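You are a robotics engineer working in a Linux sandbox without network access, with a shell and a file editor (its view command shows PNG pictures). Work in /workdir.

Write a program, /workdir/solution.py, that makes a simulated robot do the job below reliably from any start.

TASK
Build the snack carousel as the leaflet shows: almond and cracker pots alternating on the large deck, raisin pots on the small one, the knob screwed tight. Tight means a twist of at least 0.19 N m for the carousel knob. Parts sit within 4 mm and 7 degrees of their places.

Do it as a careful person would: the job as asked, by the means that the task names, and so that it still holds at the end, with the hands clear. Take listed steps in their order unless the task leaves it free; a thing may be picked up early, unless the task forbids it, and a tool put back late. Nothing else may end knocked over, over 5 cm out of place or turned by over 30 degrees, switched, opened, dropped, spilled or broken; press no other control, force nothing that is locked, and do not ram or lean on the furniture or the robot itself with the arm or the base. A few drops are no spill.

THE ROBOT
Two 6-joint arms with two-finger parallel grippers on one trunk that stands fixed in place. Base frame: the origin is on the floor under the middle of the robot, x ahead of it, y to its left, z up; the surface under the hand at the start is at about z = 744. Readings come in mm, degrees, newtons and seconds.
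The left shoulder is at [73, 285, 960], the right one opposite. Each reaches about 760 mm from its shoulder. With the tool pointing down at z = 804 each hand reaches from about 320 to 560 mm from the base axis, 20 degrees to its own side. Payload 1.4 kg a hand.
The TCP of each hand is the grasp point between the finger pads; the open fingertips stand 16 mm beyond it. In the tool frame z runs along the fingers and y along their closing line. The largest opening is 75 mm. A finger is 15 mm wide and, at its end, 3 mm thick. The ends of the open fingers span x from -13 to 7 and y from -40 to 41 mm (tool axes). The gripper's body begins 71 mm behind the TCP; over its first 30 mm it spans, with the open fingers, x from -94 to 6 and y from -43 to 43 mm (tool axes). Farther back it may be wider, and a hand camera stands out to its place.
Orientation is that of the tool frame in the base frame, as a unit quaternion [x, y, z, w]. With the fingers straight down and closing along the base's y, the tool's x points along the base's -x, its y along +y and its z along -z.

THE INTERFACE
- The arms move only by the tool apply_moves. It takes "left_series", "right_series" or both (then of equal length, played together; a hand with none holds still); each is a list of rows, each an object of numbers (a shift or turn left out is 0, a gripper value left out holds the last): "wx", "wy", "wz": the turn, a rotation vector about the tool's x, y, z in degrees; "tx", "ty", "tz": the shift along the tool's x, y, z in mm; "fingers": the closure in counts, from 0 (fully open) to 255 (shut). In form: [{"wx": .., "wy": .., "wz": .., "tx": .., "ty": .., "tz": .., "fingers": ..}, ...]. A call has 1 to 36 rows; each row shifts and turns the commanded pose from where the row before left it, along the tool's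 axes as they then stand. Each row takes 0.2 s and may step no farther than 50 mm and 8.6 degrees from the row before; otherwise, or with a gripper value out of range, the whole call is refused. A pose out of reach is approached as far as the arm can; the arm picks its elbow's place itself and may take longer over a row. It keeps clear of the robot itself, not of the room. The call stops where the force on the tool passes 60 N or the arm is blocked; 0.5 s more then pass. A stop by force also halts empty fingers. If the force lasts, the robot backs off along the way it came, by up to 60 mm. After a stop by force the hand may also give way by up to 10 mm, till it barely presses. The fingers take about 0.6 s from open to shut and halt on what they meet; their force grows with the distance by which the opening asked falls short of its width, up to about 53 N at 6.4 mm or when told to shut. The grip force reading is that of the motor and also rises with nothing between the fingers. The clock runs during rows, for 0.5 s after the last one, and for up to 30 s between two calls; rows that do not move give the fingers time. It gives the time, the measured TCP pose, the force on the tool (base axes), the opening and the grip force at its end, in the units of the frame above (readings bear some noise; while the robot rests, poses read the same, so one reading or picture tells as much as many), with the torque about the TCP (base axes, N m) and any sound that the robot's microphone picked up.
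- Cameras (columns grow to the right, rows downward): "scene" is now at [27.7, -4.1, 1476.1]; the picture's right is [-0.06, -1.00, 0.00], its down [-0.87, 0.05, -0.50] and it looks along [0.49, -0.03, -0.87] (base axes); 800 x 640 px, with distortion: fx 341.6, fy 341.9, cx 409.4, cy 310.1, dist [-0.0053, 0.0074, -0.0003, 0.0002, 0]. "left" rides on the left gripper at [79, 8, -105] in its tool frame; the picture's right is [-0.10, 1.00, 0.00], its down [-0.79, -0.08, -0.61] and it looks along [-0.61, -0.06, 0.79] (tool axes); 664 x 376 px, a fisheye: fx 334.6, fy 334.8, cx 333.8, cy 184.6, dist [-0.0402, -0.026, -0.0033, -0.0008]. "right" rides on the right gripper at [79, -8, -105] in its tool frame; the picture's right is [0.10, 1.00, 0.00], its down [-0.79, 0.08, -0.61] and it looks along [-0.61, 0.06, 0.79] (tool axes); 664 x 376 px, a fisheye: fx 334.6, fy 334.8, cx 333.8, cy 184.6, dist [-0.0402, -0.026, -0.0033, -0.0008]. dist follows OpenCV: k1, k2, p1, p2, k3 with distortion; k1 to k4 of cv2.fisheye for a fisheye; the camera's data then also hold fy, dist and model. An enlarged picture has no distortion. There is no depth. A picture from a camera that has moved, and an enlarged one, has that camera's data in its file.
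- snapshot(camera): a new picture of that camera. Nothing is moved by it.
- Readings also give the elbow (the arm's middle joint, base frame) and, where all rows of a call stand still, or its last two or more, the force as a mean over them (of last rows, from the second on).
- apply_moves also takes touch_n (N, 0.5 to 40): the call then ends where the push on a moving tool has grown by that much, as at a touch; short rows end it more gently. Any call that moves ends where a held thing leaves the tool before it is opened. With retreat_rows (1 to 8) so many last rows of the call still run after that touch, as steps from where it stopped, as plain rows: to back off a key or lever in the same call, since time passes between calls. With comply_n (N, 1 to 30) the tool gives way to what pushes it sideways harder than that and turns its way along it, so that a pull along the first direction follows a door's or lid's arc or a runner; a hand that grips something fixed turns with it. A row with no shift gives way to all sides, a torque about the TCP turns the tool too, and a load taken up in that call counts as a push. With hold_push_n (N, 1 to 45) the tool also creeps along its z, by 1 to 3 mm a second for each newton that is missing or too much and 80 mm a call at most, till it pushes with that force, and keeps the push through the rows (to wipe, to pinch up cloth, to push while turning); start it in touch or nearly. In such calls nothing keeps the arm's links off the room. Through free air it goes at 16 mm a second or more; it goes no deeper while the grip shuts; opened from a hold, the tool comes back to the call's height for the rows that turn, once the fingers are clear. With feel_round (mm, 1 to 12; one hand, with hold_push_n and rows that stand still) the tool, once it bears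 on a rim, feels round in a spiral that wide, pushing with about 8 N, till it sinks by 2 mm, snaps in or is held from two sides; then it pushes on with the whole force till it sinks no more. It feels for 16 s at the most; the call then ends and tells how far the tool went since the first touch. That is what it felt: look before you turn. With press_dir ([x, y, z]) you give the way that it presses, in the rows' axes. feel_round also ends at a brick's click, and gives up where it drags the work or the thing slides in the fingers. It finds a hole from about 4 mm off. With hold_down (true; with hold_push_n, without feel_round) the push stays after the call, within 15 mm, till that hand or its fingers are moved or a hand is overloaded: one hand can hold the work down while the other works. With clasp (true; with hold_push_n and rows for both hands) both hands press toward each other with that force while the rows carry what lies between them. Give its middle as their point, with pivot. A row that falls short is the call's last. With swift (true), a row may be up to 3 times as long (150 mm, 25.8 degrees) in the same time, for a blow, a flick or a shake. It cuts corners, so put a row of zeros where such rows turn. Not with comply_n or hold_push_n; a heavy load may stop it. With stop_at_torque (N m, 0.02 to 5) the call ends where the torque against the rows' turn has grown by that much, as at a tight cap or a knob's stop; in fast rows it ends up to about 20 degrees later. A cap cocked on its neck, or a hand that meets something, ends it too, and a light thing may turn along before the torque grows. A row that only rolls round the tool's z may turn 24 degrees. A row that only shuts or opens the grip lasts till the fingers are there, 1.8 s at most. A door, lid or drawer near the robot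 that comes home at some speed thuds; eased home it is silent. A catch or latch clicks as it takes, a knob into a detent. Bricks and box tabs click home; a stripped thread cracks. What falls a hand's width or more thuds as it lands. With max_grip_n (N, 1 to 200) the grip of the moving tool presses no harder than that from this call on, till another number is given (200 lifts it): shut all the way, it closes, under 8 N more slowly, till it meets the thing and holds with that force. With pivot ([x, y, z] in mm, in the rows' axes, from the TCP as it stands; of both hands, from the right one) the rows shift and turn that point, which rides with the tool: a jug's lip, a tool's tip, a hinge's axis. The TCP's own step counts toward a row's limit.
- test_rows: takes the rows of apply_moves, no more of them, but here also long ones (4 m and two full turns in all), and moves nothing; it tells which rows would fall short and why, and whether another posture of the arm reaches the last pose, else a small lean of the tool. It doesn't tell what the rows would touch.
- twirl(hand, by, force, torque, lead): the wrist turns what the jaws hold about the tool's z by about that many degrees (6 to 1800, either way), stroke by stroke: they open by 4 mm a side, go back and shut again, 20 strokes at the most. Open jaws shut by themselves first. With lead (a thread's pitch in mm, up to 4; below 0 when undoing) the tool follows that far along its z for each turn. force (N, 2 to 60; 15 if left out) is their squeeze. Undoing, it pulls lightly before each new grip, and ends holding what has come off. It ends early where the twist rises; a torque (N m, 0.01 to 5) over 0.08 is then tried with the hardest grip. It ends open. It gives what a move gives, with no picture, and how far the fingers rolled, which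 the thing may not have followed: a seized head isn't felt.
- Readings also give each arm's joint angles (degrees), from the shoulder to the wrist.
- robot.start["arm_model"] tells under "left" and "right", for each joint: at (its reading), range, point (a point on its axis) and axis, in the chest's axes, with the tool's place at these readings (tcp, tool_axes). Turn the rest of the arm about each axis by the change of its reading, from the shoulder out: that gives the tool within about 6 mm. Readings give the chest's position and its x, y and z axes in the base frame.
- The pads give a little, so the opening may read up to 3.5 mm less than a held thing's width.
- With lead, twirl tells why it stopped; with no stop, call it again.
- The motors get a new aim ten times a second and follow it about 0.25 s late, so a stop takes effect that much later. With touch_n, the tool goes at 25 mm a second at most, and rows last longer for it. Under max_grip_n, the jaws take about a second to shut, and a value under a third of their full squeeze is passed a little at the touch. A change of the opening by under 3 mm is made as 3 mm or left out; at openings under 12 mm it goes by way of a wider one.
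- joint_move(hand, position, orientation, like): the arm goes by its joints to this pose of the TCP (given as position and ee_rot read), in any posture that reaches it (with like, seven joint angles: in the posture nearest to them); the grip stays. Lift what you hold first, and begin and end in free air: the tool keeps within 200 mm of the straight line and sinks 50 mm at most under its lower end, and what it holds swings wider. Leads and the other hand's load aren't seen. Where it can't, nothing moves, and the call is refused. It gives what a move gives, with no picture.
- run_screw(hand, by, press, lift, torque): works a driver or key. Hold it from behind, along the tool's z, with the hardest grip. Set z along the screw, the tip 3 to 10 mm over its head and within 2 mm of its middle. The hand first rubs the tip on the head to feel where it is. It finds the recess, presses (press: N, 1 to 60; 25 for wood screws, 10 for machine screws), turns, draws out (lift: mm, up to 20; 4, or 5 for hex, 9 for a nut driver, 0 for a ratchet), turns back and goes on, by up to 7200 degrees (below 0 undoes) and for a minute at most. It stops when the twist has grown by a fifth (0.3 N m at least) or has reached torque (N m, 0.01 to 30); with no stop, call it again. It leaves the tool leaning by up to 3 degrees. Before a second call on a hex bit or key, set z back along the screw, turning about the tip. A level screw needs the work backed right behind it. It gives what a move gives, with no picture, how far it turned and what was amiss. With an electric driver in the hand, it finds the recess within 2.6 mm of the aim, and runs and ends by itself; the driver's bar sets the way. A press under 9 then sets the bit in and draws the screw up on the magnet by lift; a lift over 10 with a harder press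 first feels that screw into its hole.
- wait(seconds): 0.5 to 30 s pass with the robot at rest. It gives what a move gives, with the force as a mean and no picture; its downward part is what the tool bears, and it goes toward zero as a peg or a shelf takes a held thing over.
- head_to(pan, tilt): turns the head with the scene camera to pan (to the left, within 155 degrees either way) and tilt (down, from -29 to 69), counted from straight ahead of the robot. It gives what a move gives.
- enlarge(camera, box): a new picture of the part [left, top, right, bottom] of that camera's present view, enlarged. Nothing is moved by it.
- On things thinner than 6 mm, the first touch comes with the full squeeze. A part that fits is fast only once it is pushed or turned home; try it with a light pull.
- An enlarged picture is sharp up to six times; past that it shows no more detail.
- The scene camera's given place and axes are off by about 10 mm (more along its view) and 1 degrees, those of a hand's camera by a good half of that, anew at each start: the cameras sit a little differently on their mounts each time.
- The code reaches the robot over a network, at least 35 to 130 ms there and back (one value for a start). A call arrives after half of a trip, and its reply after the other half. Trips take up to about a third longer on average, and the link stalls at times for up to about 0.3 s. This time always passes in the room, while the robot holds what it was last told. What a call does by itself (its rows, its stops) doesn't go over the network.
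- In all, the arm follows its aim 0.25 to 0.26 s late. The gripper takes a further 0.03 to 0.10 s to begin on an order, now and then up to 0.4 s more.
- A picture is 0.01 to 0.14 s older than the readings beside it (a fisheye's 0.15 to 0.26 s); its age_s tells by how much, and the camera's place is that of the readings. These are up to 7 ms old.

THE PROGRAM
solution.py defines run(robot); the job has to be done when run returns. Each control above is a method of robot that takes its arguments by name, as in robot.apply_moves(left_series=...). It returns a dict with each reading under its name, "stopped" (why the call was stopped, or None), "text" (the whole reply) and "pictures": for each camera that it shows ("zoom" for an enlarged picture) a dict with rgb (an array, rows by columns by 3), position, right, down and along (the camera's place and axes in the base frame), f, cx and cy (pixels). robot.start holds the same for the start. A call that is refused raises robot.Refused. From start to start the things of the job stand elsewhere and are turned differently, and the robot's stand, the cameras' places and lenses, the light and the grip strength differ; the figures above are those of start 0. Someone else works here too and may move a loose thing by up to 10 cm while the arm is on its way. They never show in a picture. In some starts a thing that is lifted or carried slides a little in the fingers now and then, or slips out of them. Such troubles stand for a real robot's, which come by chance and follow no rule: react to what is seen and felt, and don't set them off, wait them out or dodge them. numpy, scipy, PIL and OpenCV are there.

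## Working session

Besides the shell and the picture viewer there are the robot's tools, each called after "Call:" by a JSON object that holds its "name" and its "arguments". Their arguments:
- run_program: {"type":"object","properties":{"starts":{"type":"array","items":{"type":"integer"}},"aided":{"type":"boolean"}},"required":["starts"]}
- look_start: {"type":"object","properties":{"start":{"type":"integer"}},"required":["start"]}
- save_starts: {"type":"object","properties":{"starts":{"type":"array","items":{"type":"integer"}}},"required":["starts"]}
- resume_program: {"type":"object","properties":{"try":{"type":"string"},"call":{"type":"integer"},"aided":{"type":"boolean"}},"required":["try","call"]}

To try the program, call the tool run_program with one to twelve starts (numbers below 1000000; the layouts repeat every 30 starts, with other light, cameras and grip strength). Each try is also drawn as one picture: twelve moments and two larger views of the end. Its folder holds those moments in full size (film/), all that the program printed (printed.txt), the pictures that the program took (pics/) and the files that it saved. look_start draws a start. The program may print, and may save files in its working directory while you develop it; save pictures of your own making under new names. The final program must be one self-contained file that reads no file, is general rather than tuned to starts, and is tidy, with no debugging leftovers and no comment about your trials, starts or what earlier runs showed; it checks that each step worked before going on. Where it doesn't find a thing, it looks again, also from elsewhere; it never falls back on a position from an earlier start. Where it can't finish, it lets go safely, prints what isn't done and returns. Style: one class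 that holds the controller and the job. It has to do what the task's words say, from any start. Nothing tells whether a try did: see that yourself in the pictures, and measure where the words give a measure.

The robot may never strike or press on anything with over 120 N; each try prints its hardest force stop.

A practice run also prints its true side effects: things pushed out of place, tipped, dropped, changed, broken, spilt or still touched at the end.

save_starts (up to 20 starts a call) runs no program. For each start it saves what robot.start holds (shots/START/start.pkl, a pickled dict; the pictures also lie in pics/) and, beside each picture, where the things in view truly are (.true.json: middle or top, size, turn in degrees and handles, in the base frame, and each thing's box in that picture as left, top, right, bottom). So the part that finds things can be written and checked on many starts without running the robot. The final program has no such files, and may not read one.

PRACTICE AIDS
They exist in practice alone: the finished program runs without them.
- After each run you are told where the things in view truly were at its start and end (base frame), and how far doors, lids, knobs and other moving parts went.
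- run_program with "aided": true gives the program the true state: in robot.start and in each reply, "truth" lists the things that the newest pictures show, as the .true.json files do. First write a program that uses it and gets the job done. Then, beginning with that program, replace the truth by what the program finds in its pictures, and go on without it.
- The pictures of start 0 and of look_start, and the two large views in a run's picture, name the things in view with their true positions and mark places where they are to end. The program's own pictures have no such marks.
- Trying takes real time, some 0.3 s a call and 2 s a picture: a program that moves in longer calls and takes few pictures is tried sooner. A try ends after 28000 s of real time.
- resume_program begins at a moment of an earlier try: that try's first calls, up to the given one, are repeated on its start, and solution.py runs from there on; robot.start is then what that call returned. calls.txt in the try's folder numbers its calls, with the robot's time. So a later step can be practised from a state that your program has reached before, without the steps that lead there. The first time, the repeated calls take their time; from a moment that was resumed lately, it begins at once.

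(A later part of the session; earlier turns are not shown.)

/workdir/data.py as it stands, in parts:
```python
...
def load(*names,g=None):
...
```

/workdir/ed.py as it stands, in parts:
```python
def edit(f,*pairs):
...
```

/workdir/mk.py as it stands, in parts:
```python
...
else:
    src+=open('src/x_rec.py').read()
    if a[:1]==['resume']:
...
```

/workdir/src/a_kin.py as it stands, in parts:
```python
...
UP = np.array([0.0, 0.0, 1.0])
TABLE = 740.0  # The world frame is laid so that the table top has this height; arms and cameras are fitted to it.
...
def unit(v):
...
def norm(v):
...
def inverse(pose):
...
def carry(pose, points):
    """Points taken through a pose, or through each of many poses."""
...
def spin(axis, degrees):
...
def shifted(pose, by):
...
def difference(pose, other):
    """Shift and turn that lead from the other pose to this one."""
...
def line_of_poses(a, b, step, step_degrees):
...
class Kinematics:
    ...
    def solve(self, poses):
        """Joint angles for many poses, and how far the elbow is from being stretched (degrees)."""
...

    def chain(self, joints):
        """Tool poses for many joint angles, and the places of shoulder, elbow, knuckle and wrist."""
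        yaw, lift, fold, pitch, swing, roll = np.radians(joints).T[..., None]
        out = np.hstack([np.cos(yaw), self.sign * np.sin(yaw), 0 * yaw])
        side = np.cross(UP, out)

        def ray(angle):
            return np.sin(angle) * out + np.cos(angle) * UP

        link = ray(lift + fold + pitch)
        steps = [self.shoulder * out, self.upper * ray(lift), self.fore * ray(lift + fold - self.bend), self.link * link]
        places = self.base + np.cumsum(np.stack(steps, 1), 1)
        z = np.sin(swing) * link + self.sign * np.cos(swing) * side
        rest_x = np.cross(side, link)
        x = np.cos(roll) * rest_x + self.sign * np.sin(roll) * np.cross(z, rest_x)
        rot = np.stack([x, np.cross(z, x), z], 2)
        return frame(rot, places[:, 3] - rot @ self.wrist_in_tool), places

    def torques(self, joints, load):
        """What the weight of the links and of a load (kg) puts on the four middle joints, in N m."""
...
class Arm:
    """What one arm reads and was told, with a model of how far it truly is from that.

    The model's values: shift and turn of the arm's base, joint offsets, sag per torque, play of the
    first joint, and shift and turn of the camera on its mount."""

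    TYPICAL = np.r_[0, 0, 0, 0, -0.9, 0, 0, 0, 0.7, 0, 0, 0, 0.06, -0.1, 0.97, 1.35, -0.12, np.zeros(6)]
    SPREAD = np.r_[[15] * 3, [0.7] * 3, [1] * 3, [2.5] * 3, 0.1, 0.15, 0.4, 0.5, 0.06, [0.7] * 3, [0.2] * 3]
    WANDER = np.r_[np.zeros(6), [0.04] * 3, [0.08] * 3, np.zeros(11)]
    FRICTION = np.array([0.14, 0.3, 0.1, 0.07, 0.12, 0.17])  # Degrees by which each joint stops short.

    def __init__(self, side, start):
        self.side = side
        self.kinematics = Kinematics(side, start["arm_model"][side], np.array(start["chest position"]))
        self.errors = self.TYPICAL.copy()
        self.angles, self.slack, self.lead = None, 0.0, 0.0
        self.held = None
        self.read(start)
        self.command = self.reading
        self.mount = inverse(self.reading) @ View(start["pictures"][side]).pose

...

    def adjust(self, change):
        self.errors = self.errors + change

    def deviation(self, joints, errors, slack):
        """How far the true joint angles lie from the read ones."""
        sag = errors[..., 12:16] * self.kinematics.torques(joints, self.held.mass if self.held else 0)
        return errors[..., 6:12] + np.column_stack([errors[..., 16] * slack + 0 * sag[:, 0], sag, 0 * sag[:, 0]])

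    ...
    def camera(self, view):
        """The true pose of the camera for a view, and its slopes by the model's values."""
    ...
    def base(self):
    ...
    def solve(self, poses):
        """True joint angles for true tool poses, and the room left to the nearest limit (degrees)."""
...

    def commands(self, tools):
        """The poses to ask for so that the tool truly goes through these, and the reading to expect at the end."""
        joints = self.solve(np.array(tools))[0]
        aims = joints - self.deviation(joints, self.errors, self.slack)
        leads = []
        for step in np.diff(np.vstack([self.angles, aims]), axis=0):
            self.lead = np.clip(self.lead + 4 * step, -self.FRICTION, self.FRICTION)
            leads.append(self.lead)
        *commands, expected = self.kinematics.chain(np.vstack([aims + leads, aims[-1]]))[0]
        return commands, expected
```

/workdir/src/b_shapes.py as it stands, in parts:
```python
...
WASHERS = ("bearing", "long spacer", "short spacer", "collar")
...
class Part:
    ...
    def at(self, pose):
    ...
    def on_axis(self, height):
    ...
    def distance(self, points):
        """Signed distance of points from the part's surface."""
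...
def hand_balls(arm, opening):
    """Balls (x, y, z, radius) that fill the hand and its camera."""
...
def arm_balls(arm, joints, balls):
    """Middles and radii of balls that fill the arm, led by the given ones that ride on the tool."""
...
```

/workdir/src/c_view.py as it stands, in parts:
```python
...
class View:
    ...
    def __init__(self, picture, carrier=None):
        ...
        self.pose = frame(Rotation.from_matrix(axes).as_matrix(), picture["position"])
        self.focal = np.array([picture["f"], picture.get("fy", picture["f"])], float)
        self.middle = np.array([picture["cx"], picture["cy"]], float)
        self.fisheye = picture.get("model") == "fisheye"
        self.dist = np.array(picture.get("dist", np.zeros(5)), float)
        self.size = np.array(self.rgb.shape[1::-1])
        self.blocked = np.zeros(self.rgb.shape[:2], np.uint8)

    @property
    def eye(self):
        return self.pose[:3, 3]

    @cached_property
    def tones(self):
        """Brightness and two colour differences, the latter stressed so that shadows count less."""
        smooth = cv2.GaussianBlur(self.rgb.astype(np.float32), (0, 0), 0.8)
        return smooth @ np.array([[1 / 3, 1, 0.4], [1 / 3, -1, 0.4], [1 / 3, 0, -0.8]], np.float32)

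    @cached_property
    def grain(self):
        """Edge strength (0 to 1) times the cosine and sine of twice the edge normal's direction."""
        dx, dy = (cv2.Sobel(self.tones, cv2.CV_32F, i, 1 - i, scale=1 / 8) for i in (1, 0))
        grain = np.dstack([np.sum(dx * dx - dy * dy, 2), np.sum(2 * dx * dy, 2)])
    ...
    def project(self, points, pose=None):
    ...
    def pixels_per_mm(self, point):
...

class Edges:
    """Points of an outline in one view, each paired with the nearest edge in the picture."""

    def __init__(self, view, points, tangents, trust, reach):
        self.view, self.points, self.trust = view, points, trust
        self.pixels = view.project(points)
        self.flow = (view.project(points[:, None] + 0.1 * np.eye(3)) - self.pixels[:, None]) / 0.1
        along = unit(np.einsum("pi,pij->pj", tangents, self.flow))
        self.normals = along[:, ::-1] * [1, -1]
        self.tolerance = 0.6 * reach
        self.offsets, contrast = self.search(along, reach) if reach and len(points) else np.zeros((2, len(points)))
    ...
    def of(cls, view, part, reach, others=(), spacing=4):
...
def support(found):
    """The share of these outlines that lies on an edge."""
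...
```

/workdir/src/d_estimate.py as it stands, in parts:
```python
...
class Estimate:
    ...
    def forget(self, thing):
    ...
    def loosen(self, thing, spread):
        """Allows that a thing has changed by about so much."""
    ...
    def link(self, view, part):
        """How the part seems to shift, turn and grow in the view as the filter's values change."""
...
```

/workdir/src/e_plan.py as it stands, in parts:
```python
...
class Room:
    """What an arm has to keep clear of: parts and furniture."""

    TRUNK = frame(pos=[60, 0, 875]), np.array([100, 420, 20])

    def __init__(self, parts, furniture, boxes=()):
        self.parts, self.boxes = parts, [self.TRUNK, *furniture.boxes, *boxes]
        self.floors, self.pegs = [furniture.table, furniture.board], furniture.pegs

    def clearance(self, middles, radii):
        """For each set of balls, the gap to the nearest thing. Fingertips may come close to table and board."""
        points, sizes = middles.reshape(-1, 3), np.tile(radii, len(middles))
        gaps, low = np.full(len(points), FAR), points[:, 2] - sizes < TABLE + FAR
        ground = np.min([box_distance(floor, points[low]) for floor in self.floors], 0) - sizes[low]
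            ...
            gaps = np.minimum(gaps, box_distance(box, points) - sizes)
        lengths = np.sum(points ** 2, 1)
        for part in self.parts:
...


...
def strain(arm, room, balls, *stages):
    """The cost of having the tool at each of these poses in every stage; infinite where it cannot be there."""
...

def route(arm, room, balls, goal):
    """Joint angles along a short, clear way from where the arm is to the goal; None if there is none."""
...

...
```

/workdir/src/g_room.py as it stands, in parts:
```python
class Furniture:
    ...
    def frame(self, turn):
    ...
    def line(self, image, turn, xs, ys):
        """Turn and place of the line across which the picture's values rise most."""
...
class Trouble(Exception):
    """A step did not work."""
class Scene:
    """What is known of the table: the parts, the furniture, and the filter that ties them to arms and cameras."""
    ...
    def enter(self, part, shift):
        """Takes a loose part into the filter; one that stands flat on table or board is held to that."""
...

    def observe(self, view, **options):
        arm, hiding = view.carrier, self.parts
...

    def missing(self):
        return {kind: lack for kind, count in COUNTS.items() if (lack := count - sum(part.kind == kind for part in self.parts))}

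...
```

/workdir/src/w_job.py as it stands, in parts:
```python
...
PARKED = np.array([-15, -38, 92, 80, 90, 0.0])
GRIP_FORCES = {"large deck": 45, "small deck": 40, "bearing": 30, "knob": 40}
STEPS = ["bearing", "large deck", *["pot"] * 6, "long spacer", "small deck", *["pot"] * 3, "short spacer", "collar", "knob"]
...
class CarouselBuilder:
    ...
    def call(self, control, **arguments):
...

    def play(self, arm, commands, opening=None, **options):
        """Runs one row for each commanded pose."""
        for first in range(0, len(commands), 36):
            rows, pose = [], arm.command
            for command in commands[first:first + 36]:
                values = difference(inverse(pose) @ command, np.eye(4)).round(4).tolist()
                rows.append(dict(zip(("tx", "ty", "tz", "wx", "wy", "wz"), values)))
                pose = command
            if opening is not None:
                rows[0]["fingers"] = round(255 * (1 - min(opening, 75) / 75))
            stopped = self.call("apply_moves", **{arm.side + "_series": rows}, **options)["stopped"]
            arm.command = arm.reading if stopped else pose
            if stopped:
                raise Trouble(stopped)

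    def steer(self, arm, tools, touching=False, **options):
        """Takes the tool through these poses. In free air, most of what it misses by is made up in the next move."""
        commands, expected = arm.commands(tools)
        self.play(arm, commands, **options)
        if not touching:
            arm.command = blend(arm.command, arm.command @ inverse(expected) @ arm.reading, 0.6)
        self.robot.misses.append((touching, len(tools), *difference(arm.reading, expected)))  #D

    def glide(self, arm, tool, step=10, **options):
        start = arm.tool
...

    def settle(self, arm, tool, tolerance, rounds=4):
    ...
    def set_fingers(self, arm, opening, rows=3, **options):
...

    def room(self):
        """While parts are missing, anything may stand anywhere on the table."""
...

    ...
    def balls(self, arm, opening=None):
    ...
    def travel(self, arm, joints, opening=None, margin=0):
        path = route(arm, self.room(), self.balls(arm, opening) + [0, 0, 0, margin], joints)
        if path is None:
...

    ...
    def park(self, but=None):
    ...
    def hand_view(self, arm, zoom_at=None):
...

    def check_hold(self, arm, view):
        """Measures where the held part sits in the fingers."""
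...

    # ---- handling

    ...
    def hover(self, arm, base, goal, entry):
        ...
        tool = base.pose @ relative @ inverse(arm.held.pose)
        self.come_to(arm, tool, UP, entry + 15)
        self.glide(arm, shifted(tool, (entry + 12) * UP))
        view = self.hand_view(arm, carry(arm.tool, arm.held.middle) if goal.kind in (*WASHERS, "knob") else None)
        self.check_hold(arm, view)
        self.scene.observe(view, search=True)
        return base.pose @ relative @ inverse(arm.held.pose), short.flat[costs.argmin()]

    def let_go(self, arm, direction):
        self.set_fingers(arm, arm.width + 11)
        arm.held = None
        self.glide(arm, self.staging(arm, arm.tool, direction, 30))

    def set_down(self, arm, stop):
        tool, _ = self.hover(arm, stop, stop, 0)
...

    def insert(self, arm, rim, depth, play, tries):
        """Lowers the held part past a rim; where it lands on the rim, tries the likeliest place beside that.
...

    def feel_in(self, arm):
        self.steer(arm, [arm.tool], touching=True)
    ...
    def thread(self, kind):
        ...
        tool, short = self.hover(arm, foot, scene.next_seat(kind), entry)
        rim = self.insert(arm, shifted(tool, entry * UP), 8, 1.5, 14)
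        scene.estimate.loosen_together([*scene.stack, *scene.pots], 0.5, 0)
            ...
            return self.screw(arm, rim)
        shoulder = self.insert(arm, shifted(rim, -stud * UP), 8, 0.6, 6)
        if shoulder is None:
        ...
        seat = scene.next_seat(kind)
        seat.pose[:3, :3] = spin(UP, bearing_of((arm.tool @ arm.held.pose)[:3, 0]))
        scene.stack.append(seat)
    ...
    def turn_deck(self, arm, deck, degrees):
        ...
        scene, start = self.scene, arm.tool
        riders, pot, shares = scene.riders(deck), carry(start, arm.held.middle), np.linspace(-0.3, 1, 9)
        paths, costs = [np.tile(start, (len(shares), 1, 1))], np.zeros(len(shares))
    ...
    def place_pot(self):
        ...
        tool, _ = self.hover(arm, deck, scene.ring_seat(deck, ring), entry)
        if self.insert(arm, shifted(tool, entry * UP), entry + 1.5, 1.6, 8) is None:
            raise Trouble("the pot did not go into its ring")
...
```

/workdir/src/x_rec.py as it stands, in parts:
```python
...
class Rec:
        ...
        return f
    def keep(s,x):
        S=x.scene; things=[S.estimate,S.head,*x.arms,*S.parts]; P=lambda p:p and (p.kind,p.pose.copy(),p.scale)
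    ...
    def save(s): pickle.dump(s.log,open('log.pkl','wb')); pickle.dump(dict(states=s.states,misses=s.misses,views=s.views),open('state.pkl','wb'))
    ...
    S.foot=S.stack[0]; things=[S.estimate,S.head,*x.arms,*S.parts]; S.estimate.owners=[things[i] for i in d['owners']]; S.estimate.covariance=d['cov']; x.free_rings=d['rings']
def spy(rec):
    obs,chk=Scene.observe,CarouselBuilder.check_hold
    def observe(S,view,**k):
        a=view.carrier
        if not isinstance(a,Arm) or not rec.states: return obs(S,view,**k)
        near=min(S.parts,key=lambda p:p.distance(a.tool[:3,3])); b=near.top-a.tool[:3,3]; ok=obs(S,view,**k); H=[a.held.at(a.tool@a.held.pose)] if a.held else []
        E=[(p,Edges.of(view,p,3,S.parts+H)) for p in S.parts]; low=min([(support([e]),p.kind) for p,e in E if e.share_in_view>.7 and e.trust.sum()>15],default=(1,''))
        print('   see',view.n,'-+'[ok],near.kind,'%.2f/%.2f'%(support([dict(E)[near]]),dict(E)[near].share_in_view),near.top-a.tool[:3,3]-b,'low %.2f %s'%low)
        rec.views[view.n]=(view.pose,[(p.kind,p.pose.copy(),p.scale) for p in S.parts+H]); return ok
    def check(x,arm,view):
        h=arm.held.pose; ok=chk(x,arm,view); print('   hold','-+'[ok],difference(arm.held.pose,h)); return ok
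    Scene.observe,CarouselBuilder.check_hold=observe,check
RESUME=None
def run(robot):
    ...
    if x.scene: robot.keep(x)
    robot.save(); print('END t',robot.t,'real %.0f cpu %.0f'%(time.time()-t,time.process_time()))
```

```bash
cd /workdir && cat > t.py <<'E'
from ed import edit
edit('a_kin.py',
'''stops short.
''','''stops short.
    GIVE = np.array([0.716, 0.716, 5.73, 5.73])  # Degrees by which the four middle joints yield to 1 N m of a load.
''',
'''self.angles, self.slack, self.lead = None, 0.0, 0.0
        self.held = None
''','''self.angles, self.held = None, None
        self.slack = self.lead = self.bias = self.load = 0.0
''',
'''self.kinematics.torques(joints, self.held.mass if self.held else 0)''','''self.kinematics.torques(joints, self.load)''',
('    def commands(self',None),'''    def commands(self, tools):
        """The poses to ask for so that the tool truly goes through these, and the angles to expect at the end."""
        aim, asked = self.angles, []
        for joints in self.solve(np.array(tools))[0][:, None]:
            self.load += np.clip((self.held.mass if self.held else 0) - self.load, -0.09, 0.09)
            last, aim = aim, (joints - self.deviation(joints, self.errors, self.slack))[0]
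            self.lead = np.clip(self.lead + 4 * (aim - last), -self.FRICTION, self.FRICTION)
            give = self.GIVE * (self.kinematics.torques(joints, self.load) - self.kinematics.torques(joints, 0))[0]
            asked.append(aim + self.lead + self.bias - np.pad(give, 1))
        return self.kinematics.chain(np.clip(asked, *(self.kinematics.limits + [0.5, -0.5]).T))[0], aim


''')
edit('c_view.py','''

class Edges:''','''
    def block_balls(self, middles, radii):
        for pixel, size in zip(self.project(middles), radii * self.pixels_per_mm(middles)):
            if norm(pixel - self.middle) < 2 * self.size[0]:
                cv2.circle(self.blocked, pixel.round().astype(int).tolist(), int(size), 1, -1)


class Edges:''')
edit('d_estimate.py','''    def adjust(self, change):
        growth''','''    def enter_held(self, part, view, modes):
        """Takes in a part that rides with the view's camera, but for these shifts and turns."""
        self.enter(part, np.zeros(6))
        slots, spread = self.slots(part), np.eye(len(self.owners))
        spread[slots] -= self.link(view, part)[:6]
        self.covariance = spread @ self.covariance @ spread.T
        self.covariance[np.ix_(slots, slots)] += modes.T @ modes

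    def adjust(self, change):
        growth''')
edit('e_plan.py','''keep clear of: parts and furniture.''','''keep clear of: parts, furniture and the balls that fill the other arm.''',
'''    def __init__(self, parts, furniture, boxes=()):
        self.parts, self.boxes = parts,''','''    def __init__(self, parts, furniture, boxes=(), balls=None):
        self.parts, self.balls, self.boxes = parts, balls,''',
'''        lengths = np.sum''','''        if self.balls:
            gaps = np.minimum(gaps, (cdist(points, self.balls[0]) - self.balls[1] - 15).min(1) - sizes)
        lengths = np.sum''',
'''def route(''','''def vantages(arm, room, part, closing):
    """Joint angles at which a hand's camera sees, from two sides, a part that the other hand holds along this line."""
    bearings, leans, extras = np.mgrid[-120:121:8, 22:47:8, 0:81:40].reshape(3, -1)
    rots = spin(UP, bearings) @ spin([0, 1, 0], 180 - leans)
    sights = arm.mount[:3, 3] + (200 + part.radius + extras)[:, None] * unit([-0.55, 0, 1])
    tools = frame(rots, part.middle - np.einsum("nij,nj->ni", rots, sights))
    costs = (strain(arm, room, hand_balls(arm, 75) + [0, 0, 0, 15], tools) + extras / 100 + abs(leans - 38) / 30
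             + 2 * (rots[..., 1] @ closing) ** 2)
    pairs = costs[:, None] + costs - 4 * np.sin(np.radians(np.clip(arm.kinematics.sign * (bearings - bearings[:, None]), 0, 50)))
    return arm.solve(tools[list(np.unravel_index(pairs.argmin(), pairs.shape))])[0] if np.isfinite(pairs.min()) else []


def route(''')
edit('g_room.py',
('    def observe(self, view','    def missing'),'''    def observe(self, view, carried=(), **options):
        if view.carrier is not self.head:
            self.estimate.loosen(view.carrier, Arm.WANDER)
        return self.estimate.observe(view, self.parts, [*self.parts, *carried], **options)

''')
edit('w_job.py',
('    def play(','    def glide'),'''    def play(self, arm, commands, opening=None, **options):
        """Runs a row for each commanded pose, or several where it lies too far from the last."""
        poses = [pose for a, b in zip([arm.command, *commands], commands) for pose in line_of_poses(a, b, 49, 8.5)]
        for first in range(0, len(poses), 36):
            some = poses[first:first + 36]
            steps = difference(np.linalg.solve([arm.command, *some[:-1]], some), np.eye(4)).round(4).tolist()
            rows = [dict(zip(("tx", "ty", "tz", "wx", "wy", "wz"), step)) for step in steps]
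            if opening is not None:
                rows[0]["fingers"] = round(255 * (1 - min(opening, 75) / 75))
            stopped = self.call("apply_moves", **{arm.side + "_series": rows}, **options)["stopped"]
            arm.command = arm.reading if stopped else some[-1]
            if stopped:
                raise Trouble(stopped)

    def steer(self, arm, tools, touching=False, **options):
        """Takes the tool through these poses. In free air, half of what it misses by is made up in the next move."""
        commands, expected = arm.commands(tools)
        self.play(arm, commands, **options)
        if not touching:
            arm.bias = np.clip(arm.bias + 0.5 * (expected - arm.angles), -BIAS_LIMITS, BIAS_LIMITS)
        self.robot.misses.append((touching, len(tools), *difference(arm.tool, tools[-1]), *(arm.angles - expected), len(self.robot.log) - 1, arm.load))  #D

''',
'''GRIP_FORCES = {''','''BIAS_LIMITS = np.array([0.5, 0.8, 0.8, 3, 1.5, 1.5])
# Where to try a hole, outward and to the side, in steps. A part that lands on a rim slides outward by itself.
PECKS = np.array([(-0.4, 0), (-0.4, 0), (-1.5, 0), (-0.6, 1), (-0.6, -1), (1, 0), (-2, 1), (-2, -1)])
GRIP_FORCES = {''',
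('    def room(self):','    @property'),'''    def room(self, arm=None):
        """What this arm has to avoid. While parts are missing, anything may stand anywhere on the table."""
        scene, holder = self.scene, self.holder
        if holder and arm not in (holder, None):
            middles, radii = arm_balls(holder, holder.joints[None], hand_balls(holder, holder.width))
            return Room([*scene.parts, holder.carried], scene.furniture, balls=(middles[0], radii))
        unknown = [(frame(pos=[500, 0, TABLE]), np.array([900, 900, 70]))] if scene.missing() and not holder else []
        return Room(scene.parts, scene.furniture, unknown)

''',
'''route(arm, self.room(), ''','''route(arm, self.room(arm), ''',
('    def check_hold','    # ---- handling'),'''    def check_hold(self, arm, watched):
        """Measures where the held part is against the others; if watched, also with the other hand's camera."""
        scene, tool = self.scene, arm.tool
        own = self.hand_view(arm, arm.carried.middle if arm.held.kind in (*WASHERS, "knob") else None)
        scene.observe(own, [arm.carried], search=True)
        part, views = arm.carried, [own]
        if watched:
            watcher = self.left if arm is self.right else self.right
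            (middles,), radii = arm_balls(arm, arm.joints[None], hand_balls(arm, arm.width))
            for joints in vantages(watcher, self.room(watcher), part, tool[:3, 1]):
                self.travel(watcher, joints, 75, 10)
                view = self.hand_view(watcher, part.on_axis(-25))
                nearer = norm(middles - view.eye) < norm(part.middle - view.eye)
                view.block_balls(middles[nearer], radii[nearer] + 2)
                views.insert(0, view)
            self.park(but=arm)
        part = arm.carried
        modes = np.diag([2, 0.4, 2, 0.8, 4, 0.8]) @ np.kron(np.eye(2), tool[:3, :3].T)
        scene.estimate.enter_held(part, own, np.vstack([modes, np.r_[0, 0, 0, 4 * part.axis]]))
        for view in views:
            if view is not own:
                scene.observe(view, [part], search=True)
            ok = scene.estimate.observe(view, [part], scene.parts, (5, 3, 2, 2), search=True)
            self.robot.held(self, view, part, arm, ok)  #D
        scene.estimate.forget(part)
        arm.held = part.at(inverse(arm.tool) @ part.pose)

''',
('        view = self.hand_view(arm, carry(arm.tool','        return base.pose @ relative'),'''        self.check_hold(arm, base is self.scene.foot)
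''',
'''entry + 15)''','''entry + 16)''','''(entry + 12)''','''(entry + 14)''',
('    def insert(','    def feel_in'),'''    def insert(self, arm, rim, depth, pecks, touching=False):
        """Lowers the held part past a rim, trying beside the last place where it lands on it.
        Gives the tool's pose at the rim's height where it went in, or None."""
        outward = unit((rim[:3, 3] - arm.kinematics.base) * [1, 1, 0])
        for offset in pecks @ [outward, np.cross(UP, outward)]:
            above = shifted(rim, offset + 4 * UP)
            self.glide(arm, above, 4, touching=touching)
            if not touching:
                self.settle(arm, above, 1.0)
            self.glide(arm, shifted(rim, offset - depth * UP), 3, touching=True)
            miss = (arm.tool - rim)[:3] @ arm.held.pose[:, 3]
            print('   peck', offset[:2], miss)  #D
            if miss[2] < -0.45 * depth:
                return shifted(rim, miss * [1, 1, 0])
        return None

''',
'''8, 1.5, 14)''','''8, 2 * PECKS)''','''8, 0.6, 6)''','''8, PECKS, touching=True)''','''entry + 1.5, 1.6, 8)''','''entry + 1.5, 2 * PECKS)''',
'''        self.set_fingers(arm, arm.width + 11)
        arm.held = None
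''','''        arm.held = None
        self.steer(arm, [arm.tool] * 4, touching=True)
        self.set_fingers(arm, arm.width + 11)
''',
'''carry(start, arm.held.middle)''','''arm.carried.middle''','''carry(arm.tool, arm.held.middle)''','''arm.carried.middle''',
'''(arm.tool @ arm.held.pose)[:3, 0]''','''arm.carried.pose[:3, 0]''')
edit('a_kin.py','''    def chain(self, joints):
        poses, places = self.kinematics''','''    @property
    def carried(self):
        """The held part as it is in the room."""
        return self.held.at(self.tool @ self.held.pose)

    def chain(self, joints):
        poses, places = self.kinematics''')
edit('x_rec.py',
'''    def keep(s,x):''','''    def held(s,x,view,part,arm,ok):
        e=Edges.of(view,part,2,x.scene.parts); h=part.at(inverse(arm.tool)@part.pose)
        print('   hold',view.n,'-+'[ok],'%.2f/%.2f'%(support([e]),e.share_in_view),h.middle-arm.held.middle,difference(h.pose,arm.held.pose)[3:])
        s.views[view.n]=(view.pose,[(p.kind,p.pose.copy(),p.scale) for p in x.scene.parts+[part]],np.packbits(view.blocked))
    def keep(s,x):''',
('def spy','RESUME=None'),'''def spy(rec):
    obs=Scene.observe
    def observe(S,view,H=(),**k):
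        a=view.carrier; H=list(H)
        if not isinstance(a,Arm) or not rec.states: return obs(S,view,H,**k)
        near=min(S.parts,key=lambda p:p.distance(a.tool[:3,3])); b=near.top-a.tool[:3,3]; ok=obs(S,view,H,**k)
        E=[(p,Edges.of(view,p,3,S.parts+H)) for p in S.parts]; low=min([(support([e]),p.kind) for p,e in E if e.share_in_view>.7 and e.trust.sum()>15],default=(1,''))
        print('   see',view.n,'-+'[ok],near.kind,'%.2f/%.2f'%(support([dict(E)[near]]),dict(E)[near].share_in_view),near.top-a.tool[:3,3]-b,'low %.2f %s'%low if low[0]<.6 else '')
        rec.views[view.n]=(view.pose,[(p.kind,p.pose.copy(),p.scale) for p in S.parts+H],np.packbits(view.blocked)); return ok
    Scene.observe=observe
''',
'''robot.save(); print('END t',''','''robot.save(); print(' '*1500); print('END t',''')
E
python3 t.py && python3 mk.py && sed -i 's|im=draw(v,\[Part(\*p) for p in S\[.views.\]\[n\]\[1\]\])|v.blocked=np.unpackbits(S["views"][n][2])[:v.blocked.size].reshape(v.blocked.shape); &; im[v.blocked>0,0]+=25|' show.py && grep -n blocked show.py
```

```text
10:        v.pose=S['views'][n][0]; v.blocked=np.unpackbits(S["views"][n][2])[:v.blocked.size].reshape(v.blocked.shape); im=draw(v,[Part(*p) for p in S['views'][n][1]]); im[v.blocked>0,0]+=25
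```

Call:
{"name": "run_program", "arguments": {"starts": [19,0]}}

```text
start 19: the program ran to its end; ended at 882 s after 456 calls; force stops 0; side effects: carousel jar on the floor; picture: runs/016_start19/film.png
truly, at the start (base frame, mm): thrust bearing middle [387.0, -204.0, 751.0], turned -80.0 degrees; large deck middle [352.0, 250.0, 765.0], turned -93.0 degrees; almond pot middle [497.0, -280.0, 777.0], turned -10.0 degrees; cracker pot middle [579.0, -255.0, 777.0], turned 20.0 degrees; almond pot middle [581.0, -425.0, 777.0], turned 130.0 degrees; cracker pot middle [591.0, -323.0, 777.0], turned 36.0 degrees; almond pot middle [388.0, -385.0, 777.0], turned -61.0 degrees; cracker pot middle [463.0, -191.0, 777.0], turned -150.0 degrees; long spacer middle [401.0, -287.0, 766.0], turned -80.0 degrees; small deck middle [421.0, 462.0, 763.0], turned -30.0 degrees; raisin pot middle [622.0, -514.0, 769.0], turned -107.0 degrees; raisin pot middle [491.0, -356.0, 769.0], turned -70.0 degrees; raisin pot middle [455.0, -491.0, 769.0], turned -171.0 degrees; short spacer middle [515.0, -151.0, 754.0], turned 135.0 degrees; brass collar middle [475.0, -427.0, 750.0], turned 31.0 degrees; carousel knob middle [554.0, -491.0, 766.0], turned 56.0 degrees
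truly, at the end (base frame, mm): thrust bearing middle [461.0, -17.0, 765.0], turned -41.0 degrees; large deck middle [462.0, -18.0, 792.0], turned 160.0 degrees; almond pot middle [489.0, 52.0, 812.0], turned 43.0 degrees; cracker pot middle [538.0, -4.0, 812.0], turned 173.0 degrees; almond pot middle [529.0, -55.0, 819.0], turned -121.0 degrees; cracker pot middle [438.0, -89.0, 812.0], turned -63.0 degrees; almond pot middle [292.0, -332.0, 27.0], turned 34.0 degrees; cracker pot middle [415.0, 40.0, 812.0], turned 88.0 degrees; long spacer middle [401.0, -287.0, 766.0], turned -80.0 degrees; small deck middle [421.0, 462.0, 763.0], turned -30.0 degrees; raisin pot middle [622.0, -514.0, 769.0], turned -107.0 degrees; raisin pot middle [491.0, -356.0, 769.0], turned -70.0 degrees; raisin pot middle [455.0, -491.0, 769.0], turned -171.0 degrees; short spacer middle [515.0, -151.0, 754.0], turned 135.0 degrees; brass collar middle [475.0, -427.0, 750.0], turned 31.0 degrees; carousel knob middle [554.0, -491.0, 766.0], turned 56.0 degrees
.4  0.1] 
   see 429 + almond pot 0.21/0.99 [-0.   0.5 -0.1] low 0.21 almond pot
   see 432 - almond pot 0.40/0.58 [ 0. -0.  0.] low 0.43 short spacer
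  find almond pot 0.30/15 0.18/172 0.46/0 0.15/89 0.35/16 0.23/0 0.23/0 0.20/88 0.15/94 0.19/25
  find almond pot 0.30/15 0.18/172 0.46/0 0.15/89 0.35/16 0.23/0 0.23/0 0.20/88 0.15/94 0.19/25
   see 435 + foot 0.00/0.00 [ 0.1 -0.2  0.3] 
   see 438 + foot 0.00/0.00 [0.4 0.3 0.6] 
   see 441 + foot 0.00/0.00 [-0.4  0.4  0.1] 
   see 444 + foot 0.56/0.08 [-0.8 -1.1 -0.4] low 0.53 almond pot
   see 447 + foot 0.82/0.22 [ 0.9 -1.   0.4] 
   see 450 + foot 0.79/0.07 [-0.2  0.5  0.4] 
   see 453 + foot 0.00/0.00 [ 0.   0.9 -0.1] 
   see 456 + foot 0.67/0.19 [-0.4  0.3 -0.5] low 0.40 cracker pot
  find almond pot 0.41/19 0.29/19 0.42/15 0.46/0 0.51/19 0.20/0 0.79/0 0.12/0 0.11/90 0.14/90
  find almond pot 0.41/19 0.29/19 0.42/15 0.46/0 0.51/19 0.20/0 0.79/0 0.12/0 0.11/90 0.14/90
TROUBLE no almond pot is in sight
                                                                                                                                                                                                                                                                                                                                                                                                                                                                                                                                                                                                                                                                                                                                                                                                                                                                                                                                                                                                                                                                                                                                                                                                                                                                                                                                                                                                                                                                                                                                                            
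END t 881.4 real 1066 cpu 174

start 0: the program ran to its end; ended at 1247 s after 776 calls; force stops 0; side effects: carousel knob is still touched; picture: runs/016_start0/film.png
truly, at the start (base frame, mm): thrust bearing middle [370.0, -185.0, 758.0], turned -45.0 degrees; large deck middle [369.0, 238.0, 771.0], turned 172.0 degrees; almond pot middle [549.0, -137.0, 781.0], turned -126.0 degrees; cracker pot middle [531.0, -228.0, 781.0], turned 44.0 degrees; almond pot middle [390.0, -403.0, 781.0], turned 57.0 degrees; cracker pot middle [600.0, -303.0, 773.0], turned 165.0 degrees; almond pot middle [462.0, -233.0, 781.0], turned -116.0 degrees; cracker pot middle [426.0, -97.0, 776.0], turned -88.0 degrees; long spacer middle [394.0, -238.0, 772.0], turned -86.0 degrees; small deck middle [516.0, 486.0, 769.0], turned -49.0 degrees; raisin pot middle [553.0, -380.0, 775.0], turned 156.0 degrees; raisin pot middle [462.0, -313.0, 775.0], turned 91.0 degrees; raisin pot middle [466.0, -454.0, 775.0], turned -56.0 degrees; short spacer middle [347.0, -49.0, 753.0], turned 43.0 degrees; brass collar middle [393.0, -463.0, 757.0], turned 157.0 degrees; carousel knob middle [553.0, -473.0, 772.0], turned 112.0 degrees
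truly, at the end (base frame, mm): large deck middle [456.0, 14.0, 795.0], turned 49.0 degrees; almond pot middle [443.0, -50.0, 813.0], turned -107.0 degrees; cracker pot middle [506.0, -29.0, 813.0], turned -15.0 degrees; almond pot middle [407.0, 58.0, 813.0], turned 149.0 degrees; cracker pot middle [394.0, -8.0, 813.0], turned -173.0 degrees; almond pot middle [519.0, 35.0, 813.0], turned 45.0 degrees; cracker pot middle [470.0, 79.0, 813.0], turned -93.0 degrees; small deck middle [456.0, 15.0, 867.0], turned 173.0 degrees; raisin pot middle [463.0, 62.0, 880.0], turned 80.0 degrees; raisin pot middle [495.0, -13.0, 880.0], turned 129.0 degrees; raisin pot middle [413.0, -4.0, 880.0], turned 160.0 degrees; short spacer middle [456.0, 14.0, 892.0], turned -4.0 degrees; brass collar middle [456.0, 14.0, 905.0], turned -121.0 degrees; carousel knob middle [458.0, 13.0, 942.0], turned 160.0 degrees; marble foot middle [455.0, 14.0, 833.0], turned -86.0 degrees; snack carousel leaflet middle [688.0, 54.0, 877.0], turned -85.0 degrees
  peck [-2.2  0.8] [-1.   1.4 -1.8]
   !! call 753 stops so far: 1
   !! call 754 stops so far: 1
   !! call 755 stops so far: 1
   !! call 756 stops so far: 1
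   !! call 757 stops so far: 1
   !! call 758 stops so far: 1
   peck [ 0.3 -2.3] [ 0.5 -0.4 -0.9]
   !! call 759 stops so far: 1
   !! call 760 stops so far: 1
   !! call 761 stops so far: 1
   !! call 762 stops so far: 1
   !! call 763 stops so far: 1
   !! call 764 stops so far: 1
   peck [1.6 1.3] [ 0.7  0.4 -1.8]
   !! call 765 stops so far: 1
   !! call 766 stops so far: 1
   !! call 767 stops so far: 1
   !! call 768 stops so far: 1
   !! call 769 stops so far: 1
   !! call 770 stops so far: 1
   peck [-4.4 -1. ] [-1.2  0.8 -1.9]
   !! call 771 stops so far: 1
   !! call 772 stops so far: 1
   !! call 773 stops so far: 1
   !! call 774 stops so far: 1
   !! call 775 stops so far: 1
   !! call 776 stops so far: 1
   peck [-1.9 -4.1] [ 2.4 -1.2  2.5]
TROUBLE the knob did not go over the stud
                                                                                                                                                                                                                                                                                                                                                                                                                                                                                                                                                                                                                                                                                                                                                                                                                                                                                                                                                                                                                                                                                                                                                                                                                                                                                                                                                                                                                                                                                                                                                            
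END t 1247.2 real 2198 cpu 107
```

```bash
cd /workdir; grep -v "stops so far" runs/016_start0/printed.txt | grep -v "^   see.* + .*\] $" | cut -c1-150 | head -230
```

```text
calib 7 8 0.9506197714467102
calib 11 19 0.9493876339713675
  find raisin pot 1.22/0 1.17/0 1.22/0
  find cracker pot 1.11/0 1.14/0 1.12/11
  find almond pot 1.11/0 1.10/0 1.02/0
  find bearing 0.90/0
  find long spacer 0.31/22 0.95/0
  find short spacer 0.89/0
  find knob 1.07/0
  find collar 1.17/0
STEP bearing 0 call 62 t 105.4
 plan right bearing [ 372. -180.  754.] tilt 0 lean 25 hold 2 cost 5.7 take 2.8 stops 0 seat
  closed 45.2/45.4 [ 0.6 -1.2 -0.3]
   hold 79 + 0.78/0.79 [ 0.5 -0.1  0.6] [-0.3  0.5 -0.1]
   hold 76 + 0.60/0.60 [ 0.6 -0.1  0.7] [-0.2  0.4 -0.1]
   hold 73 + 0.60/0.85 [0.1 0.1 0.6] [-0.4  0.3 -0.2]
   peck [-0.6 -0.5] [-0.8 -0.6 -8. ]
   peck [-0.3 -0.2] [ 0.7  0.4 -5.8]
   slide [ 0.4 -0.   1.1] [-1.5  0.3 -0.8] short 23
   slide [0.2 0.5 0.2] [-5.2 -2.9 -2.3] short 23
   slide [0.2 0.1 1.9] [-0.1 -0.7 -0.5] short 23
   slide [0.6 0.3 1.9] [-0.7 -0.9 -1.3] short 23
   slide [-0.2  0.4  1.1] [ 0.5 -0.4 -1. ] short 23
STEP large deck 0 call 98 t 188.1
 plan right cracker pot [429. -91. 771.] tilt 12 lean 0 hold 0 cost 6.7 take 1.3 stops 1 (array([ 410., -170.,  777.]), array([0., 0., 1.]))
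  closed 46.3/45.6 [1.9 1.1 1.7]
   hold 112 + 0.68/0.73 [ 1.7 -0.1  4. ] [ 0.4 -6.4  1. ]
 plan left large deck [370. 244. 767.] tilt 0 lean 30 hold 0 cost 3.0 take 2.1 stops 0 seat
  closed 27.8/28.5 [-0.6  0.1 -1.2]
   hold 136 + 0.82/0.70 [-0.4 -0.1  0.3] [ 0.1 -0.1 -0.2]
   hold 133 + 0.70/0.65 [-0.2 -0.3  0.2] [-0.  -0.1 -0.1]
   hold 130 + 0.86/0.67 [-0.  -0.2  0.3] [-0.  -0.2 -0.1]
   peck [-0.7  0.5] [-0.2  0.2 -5.4]
   peck [-0.3  0.2] [ 0.2 -0.  -7. ]
   slide [0.7 0.1 0.9] [ 0.1 -1.7 -1.2] short 0
   slide [ 0.9 -0.3  2.5] [-0.7  0.5 -1.4] short 0
   slide [ 0.4 -1.1  1.1] [-0.9 -0.1 -0.3] short 0
   slide [ 0.6 -1.   3.1] [ 0.2 -1.3 -1.6] short 0
   slide [ 0.5 -0.4  2. ] [-0.5  0.2 -1. ] short 0
   slide [ 0.9 -0.5  1.7] [-1.6  1.7 -0.3] short 0
STEP pot 0 call 153 t 292.3
 plan right almond pot [ 392. -397.  777.] tilt 0 lean 0 hold 0 cost 1.9 take 1.3 stops 0 seat
  closed 44.7/45.6 [-0.6  0.2  0.6]
   hold 166 + 0.81/0.65 [-0.1  0.  -0.3] [ 0.1  0.4 -0. ]
   peck [-0.6 -0.5] [-0.8 -0.1 -7.1]
   turn 42 of 43 share -0.1 [-0.8  1.   0.3]
   pot sits [ 1.4  0.4 -0.8] 0.2
STEP pot 0 call 174 t 335.5
 plan right cracker pot [ 412. -168.  777.] tilt 0 lean 0 hold 0 cost 1.8 take 1.3 stops 0 seat
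  closed 44.7/45.6 [-0.5 -1.  -1.7]
   hold 186 + 0.81/0.65 [-0.5 -0.1  0.8] [ 0.4  0.1 -0. ]
   peck [-0.6 -0.5] [-0.6  0.5 -6.6]
   turn 53 of 59 share 0.0 [-1.1  0.7  0.5]
   pot sits [ 0.1 -0.6 -0.6] 1.2
STEP pot 0 call 194 t 374.1
 plan right almond pot [ 464. -226.  777.] tilt 0 lean 0 hold 0 cost 1.8 take 1.3 stops 0 seat
  closed 44.7/45.6 [-0.8 -0.8 -0.9]
   hold 207 + 0.79/0.65 [-0.1  0.   0.6] [ 0.4  1.7 -0.3]
   peck [-0.6 -0.5] [ 1.3 -0.3 -6. ]
   turn 60 of 66 share 0.0 [-1.  -0.8  0.3]
   pot sits [ 0.1 -0.4 -0.8] 1.2
STEP pot 0 call 215 t 410.6
 plan right cracker pot [ 534. -221.  777.] tilt 0 lean 0 hold 0 cost 1.8 take 1.4 stops 0 seat
  closed 44.7/45.6 [-0.1 -0.5 -0.2]
   hold 228 + 0.79/0.65 [-0.3  0.   0.7] [ 0.1  0.4 -0. ]
   peck [-0.6 -0.5] [-0.7 -0.3 -6.3]
   turn 66 of 67 share 0.0 [-0.7 -0.   0.7]
   pot sits [ 0.4 -0.8 -0.8] 1.3
STEP pot 0 call 236 t 456.5
 plan right almond pot [ 552. -129.  777.] tilt 0 lean 5 hold 0 cost 2.2 take 1.7 stops 0 seat
  closed 44.7/45.6 [ 0.3  0.2 -0.1]
   hold 248 + 0.80/0.65 [0.4 0.1 0.5] [ 0.2  1.6 -0.1]
   peck [-0.6 -0.5] [ 0.7 -0.3 -6.3]
   turn 62 of 63 share 0.2 [-1.4  0.2  0.7]
   pot sits [ 0.5 -0.1 -0.9] 0.6
STEP pot 0 call 256 t 490.6
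 plan right cracker pot [ 606. -295.  768.] tilt 0 lean -25 hold 0 cost 2.9 take 2.0 stops 0 seat
  closed 44.7/45.6 [-0.1  0.8 -1.4]
   hold 267 + 0.79/0.61 [-1.1 -0.   0.1] [ 0.3 -0.6 -0.1]
   peck [-0.6 -0.5] [ 0.4  0.2 -5.7]
   pot sits [-0.1 -1.1 -0.1] 0.3
STEP long spacer 0 call 274 t 524.6
 plan right long spacer [ 399. -232.  768.] tilt 0 lean -40 hold 0 cost 3.1 take 2.3 stops 0 seat
  closed 21.3/22.8 [ 0.5 -0.4  0.7]
   hold 292 + 0.72/0.63 [ 0.1 -0.  -0.5] [-0.2  0.3  0.2]
   hold 289 + 0.59/0.39 [-0.1  0.3 -0.4] [-0.2  0.2  0.3]
   hold 286 + 0.76/0.62 [-0.1  0.3 -0.5] [-0.1  0.2  0.2]
   peck [-0.6 -0.5] [-1.3 -1.  -7.4]
   peck [-0.3 -0.3] [ 0.1  0.6 -6.4]
   slide [0.3 0.1 0.9] [0.1 0.2 0.9] short 0
   slide [-0.3  0.9  1.2] [0.7 0.2 1. ] short 0
   slide [0.1 0.5 1.8] [ 0.  -0.2 -0.2] short 0
   slide [0.4 0.2 2.9] [-0.1 -0.5  0. ] short 0
STEP small deck 0 call 310 t 584.9
 plan left small deck [509. 493. 765.] tilt 0 lean 15 hold 1 cost 3.3 take 2.5 stops 0 seat
  closed 27.3/28.5 [ 0.6 -0.5 -1.6]
   hold 329 + 0.84/0.98 [0.2 0.2 1.2] [ 1.4 -0.2 -5.5]
   hold 326 + 0.85/0.91 [-0.2  0.2  1.2] [ 1.5 -0.2 -5.6]
   hold 323 + 0.87/0.68 [-0.3  0.1  0.9] [ 1.5 -0.2 -5.6]
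   peck [-0.7  0.4] [-0.3  0.7 -7.1]
   peck [-0.3  0.2] [-0.3 -0.2 -8.5]
   slide [-0.   0.  -1.1] [ 1.   0.  -1.1] short 0
   slide [ 0.1 -0.1  1.4] [-0.5 -0.6 -0.9] short 0
STEP pot 0 call 342 t 642.4
 plan right raisin pot [ 469. -307.  770.] tilt 0 lean 10 hold 0 cost 2.2 take 1.5 stops 0 seat
  closed 37.2/38.0 [ 0.2 -0.7  1.7]
   hold 355 + 0.86/0.62 [-0.4  0.1 -1.1] [-0.  -0.3 -0. ]
   peck [-0.7 -0.5] [ 0.4 -0.6 -7.2]
   turn 41 of 61 share -0.1 [-1.4  0.1 -0.4]
   pot sits [ 0.5  0.4 -0.9] 1.4
STEP pot 0 call 364 t 681.2
 plan right raisin pot [ 475. -449.  770.] tilt 0 lean 5 hold 0 cost 2.2 take 1.4 stops 0 seat
  closed 37.2/38.0 [-0.1 -0.6 -1.3]
   hold 378 + 0.85/0.61 [-0.6  0.1  0. ] [-0.2 -0.   0. ]
   peck [-0.6 -0.5] [-0.3 -0.3 -6.5]
   turn 76 of 126 share -0.1 [-1.4  0.8  2.8]
   pot sits [ 0.  -0.6 -0.3] 0.7
STEP pot 0 call 387 t 725.1
 plan right raisin pot [ 561. -373.  770.] tilt 0 lean 20 hold 0 cost 2.6 take 1.9 stops 0 seat
  closed 37.2/38.0 [ 0.2 -0.4 -0.5]
   hold 401 + 0.85/0.63 [-0.1  0.1 -0.5] [-0.  -0.4 -0. ]
   peck [-0.6 -0.6] [ 0.6 -0.4 -6.3]
   turn -53 of -56 share -0.1 [1.  1.  1.6]
   pot sits [0.8 0.5 0.1] 1.5
STEP short spacer 0 call 411 t 772.6
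 plan left short spacer [349. -44. 748.] tilt 0 lean 10 hold 1 cost 4.3 take 2.1 stops 0 seat
  closed 21.3/22.8 [ 1.4 -2.1  3.4]
   hold 431 + 0.68/0.36 [ 0.4  0.  -0.3] [ 0.  -4.4  0.1]
   hold 428 + 0.72/0.32 [ 0.3  0.  -0.3] [ 0.  -4.6  0.1]
   hold 425 + 0.64/0.67 [-0.2  0.4 -0.9] [ 0.1 -2.7  0.7]
   peck [-0.7  0.5] [-0.2 -0.6 -5.4]
   peck [-0.3  0.2] [-0.3  0.3 -4.1]
   slide [ 0.1 -0.1  0.5] [-2.   2.3 -1.1] short 0
STEP collar 0 call 443 t 830.0
 plan right collar [ 403. -460.  753.] tilt 0 lean 20 hold 2 cost 4.1 take 2.7 stops 0 seat
  closed 26.5/27.2 [-0.   0.6  1. ]
   !! call 456 stopped in row 17 (left hand): the arm was blocked (arm near the other arm); the commanded pose is now the measured one
TROUBLE stopped in row 17 (left hand): the arm was blocked (arm near the other arm); the commanded pose is now the measured one
STEP collar 1 call 456 t 861.3
   hold 469 + 0.82/0.35 [ 0.5  0.  -1.1] [-0.1 -0.9 -0.1]
   hold 466 + 0.81/0.35 [ 0.5  0.  -1.1] [-0.2 -0.9 -0.1]
   hold 463 + 0.69/0.78 [ 0.9  0.3 -0.8] [-0.1 -1.  -0.1]
   peck [-0.6 -0.5] [-0.3 -0.2 -8.9]
   peck [-0.3 -0.3] [ 0.4  0.2 -7.3]
   slide [ 0.4 -0.1  0.2] [2.7 2.8 2.2] short 0
STEP knob 0 call 483 t 892.0
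 plan right knob [ 564. -466.  768.] tilt 0 lean -30 hold 0 cost 2.8 take 2.1 stops 0 seat
  closed 34.8/36.1 [ 1.1 -0.2  0.1]
   hold 501 + 0.83/0.56 [-0.3 -0.1 -1.5] [ 0.2  0.6 -0.2]
   hold 498 + 0.78/0.53 [-0.4  0.1 -1.5] [ 0.3  0.4 -0.4]
   hold 495 + 0.71/0.62 [-0.4  0.2 -1.3] [ 0.2  0.4 -0.3]
   peck [-0.6 -0.5] [-0.3 -0.6 -2.3]
   peck [-0.6 -0.5] [-0.6 -0.  -2.2]
   peck [-2.3 -1.9] [-0.8 -0.6 -2.1]
   peck [-2.2  0.8] [-2.1  0.6 -2.3]
   peck [ 0.3 -2.3] [ 0.4 -1.6 -1.5]
   peck [1.6 1.3] [9.5 6.4 2.9]
   peck [-4.4 -1. ] [-1.3 -0.1 -2.3]
   peck [-1.9 -4.1] [ 2.5 -2.2  2.2]
TROUBLE the knob did not go over the stud
STEP knob 1 call 542 t 975.2
   hold 555 + 0.82/0.54 [ 0.1 -0.1 -0.1] [ 0.   0.6 -0. ]
   hold 552 + 0.78/0.53 [-0.   0.  -0.1] [ 0.1  0.4 -0.1]
   hold 549 + 0.77/0.61 [-0.   0.   0.1] [-0.1  0.2  0.1]
   peck [-0.6 -0.5] [-0.  -0.6 -2.2]
   peck [-0.6 -0.5] [-0.4 -0.1 -2.1]
   peck [-2.3 -1.9] [-0.3 -0.1 -1.8]
   peck [-2.2  0.8] [-0.7  0.8 -2.2]
   peck [ 0.3 -2.3] [ 0.3 -1.  -2. ]
   peck [1.6 1.3] [ 0.2 -0.1 -2.1]
   peck [-4.4 -1. ] [-0.6  0.3 -2.1]
   peck [-1.9 -4.1] [ 1.2 -2.9  2.3]
TROUBLE the knob did not go over the stud
STEP knob 2 call 599 t 1042.6
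   hold 610 + 0.81/0.55 [ 0.  -0.1 -0.1] [ 0.   0.7 -0. ]
   hold 607 + 0.79/0.54 [ 0.1 -0.1 -0.1] [0.  0.5 0. ]
   hold 604 + 0.76/0.61 [ 0.  -0.   0.1] [-0.1  0.3  0.1]
   peck [-0.6 -0.5] [ 0.2 -0.4 -2.4]
   peck [-0.6 -0.5] [2.8 2.1 2.3]
   peck [-2.3 -1.9] [-0.5  0.6 -2.6]
   peck [-2.2  0.8] [-1.1  0.8 -2. ]
   peck [ 0.3 -2.3] [-0.1  0.1 -1.8]
   peck [1.6 1.3] [5.3 4.1 2.3]
   peck [-4.4 -1. ] [-2.5  0.8  1.8]
   peck [-1.9 -4.1] [ 1.  -1.6 -2. ]
TROUBLE the knob did not go over the stud
STEP knob 3 call 656 t 1109.2
   hold 669 + 0.82/0.55 [-0.1 -0.1  0.6] [ 0.1  0.2 -0.1]
   hold 666 + 0.76/0.56 [-0.3  0.1  0.6] [ 0.1  0.1 -0.1]
   hold 663 + 0.83/0.62 [-0.3  0.1  0.6] [ 0.2 -0.3 -0.1]
   peck [-0.6 -0.5] [-0.5  0.2 -2.2]
   peck [-0.6 -0.5] [0.6 1.2 1.9]
   peck [-2.3 -1.9] [2.8 2.2 2.6]
   peck [-2.2  0.8] [-0.5  0.9 -2.3]
   peck [ 0.3 -2.3] [ 0.2 -0.2 -2. ]
   peck [1.6 1.3] [1.5 0.8 2.2]
   peck [-4.4 -1. ] [-0.8  0.8 -2.2]
   peck [-1.9 -4.1] [-0.1 -1.5 -2.1]
TROUBLE the knob did not go over the stud
STEP knob 4 call 716 t 1179.1
   hold 727 + 0.82/0.55 [ 0.2 -0.1 -0.7] [ 0.1  0.5 -0.1]
   hold 724 + 0.80/0.54 [ 0.2 -0.2 -0.7] [ 0.1  0.4 -0.1]
   hold 721 + 0.74/0.61 [ 0.2 -0.2 -0.5] [-0.   0.3  0. ]
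   peck [-0.6 -0.5] [0.8 1.5 2. ]
   peck [-0.6 -0.5] [0.7 0.8 1.4]
   peck [-2.3 -1.9] [-0.6  0.2 -1.8]
   peck [-2.2  0.8] [-1.   1.4 -1.8]
   peck [ 0.3 -2.3] [ 0.5 -0.4 -0.9]
   peck [1.6 1.3] [ 0.7  0.4 -1.8]
   peck [-4.4 -1. ] [-1.2  0.8 -1.9]
   peck [-1.9 -4.1] [ 2.4 -1.2  2.5]
TROUBLE the knob did not go over the stud
                                                                                                                                                      
END t 1247.2 real 2198 cpu 107
```

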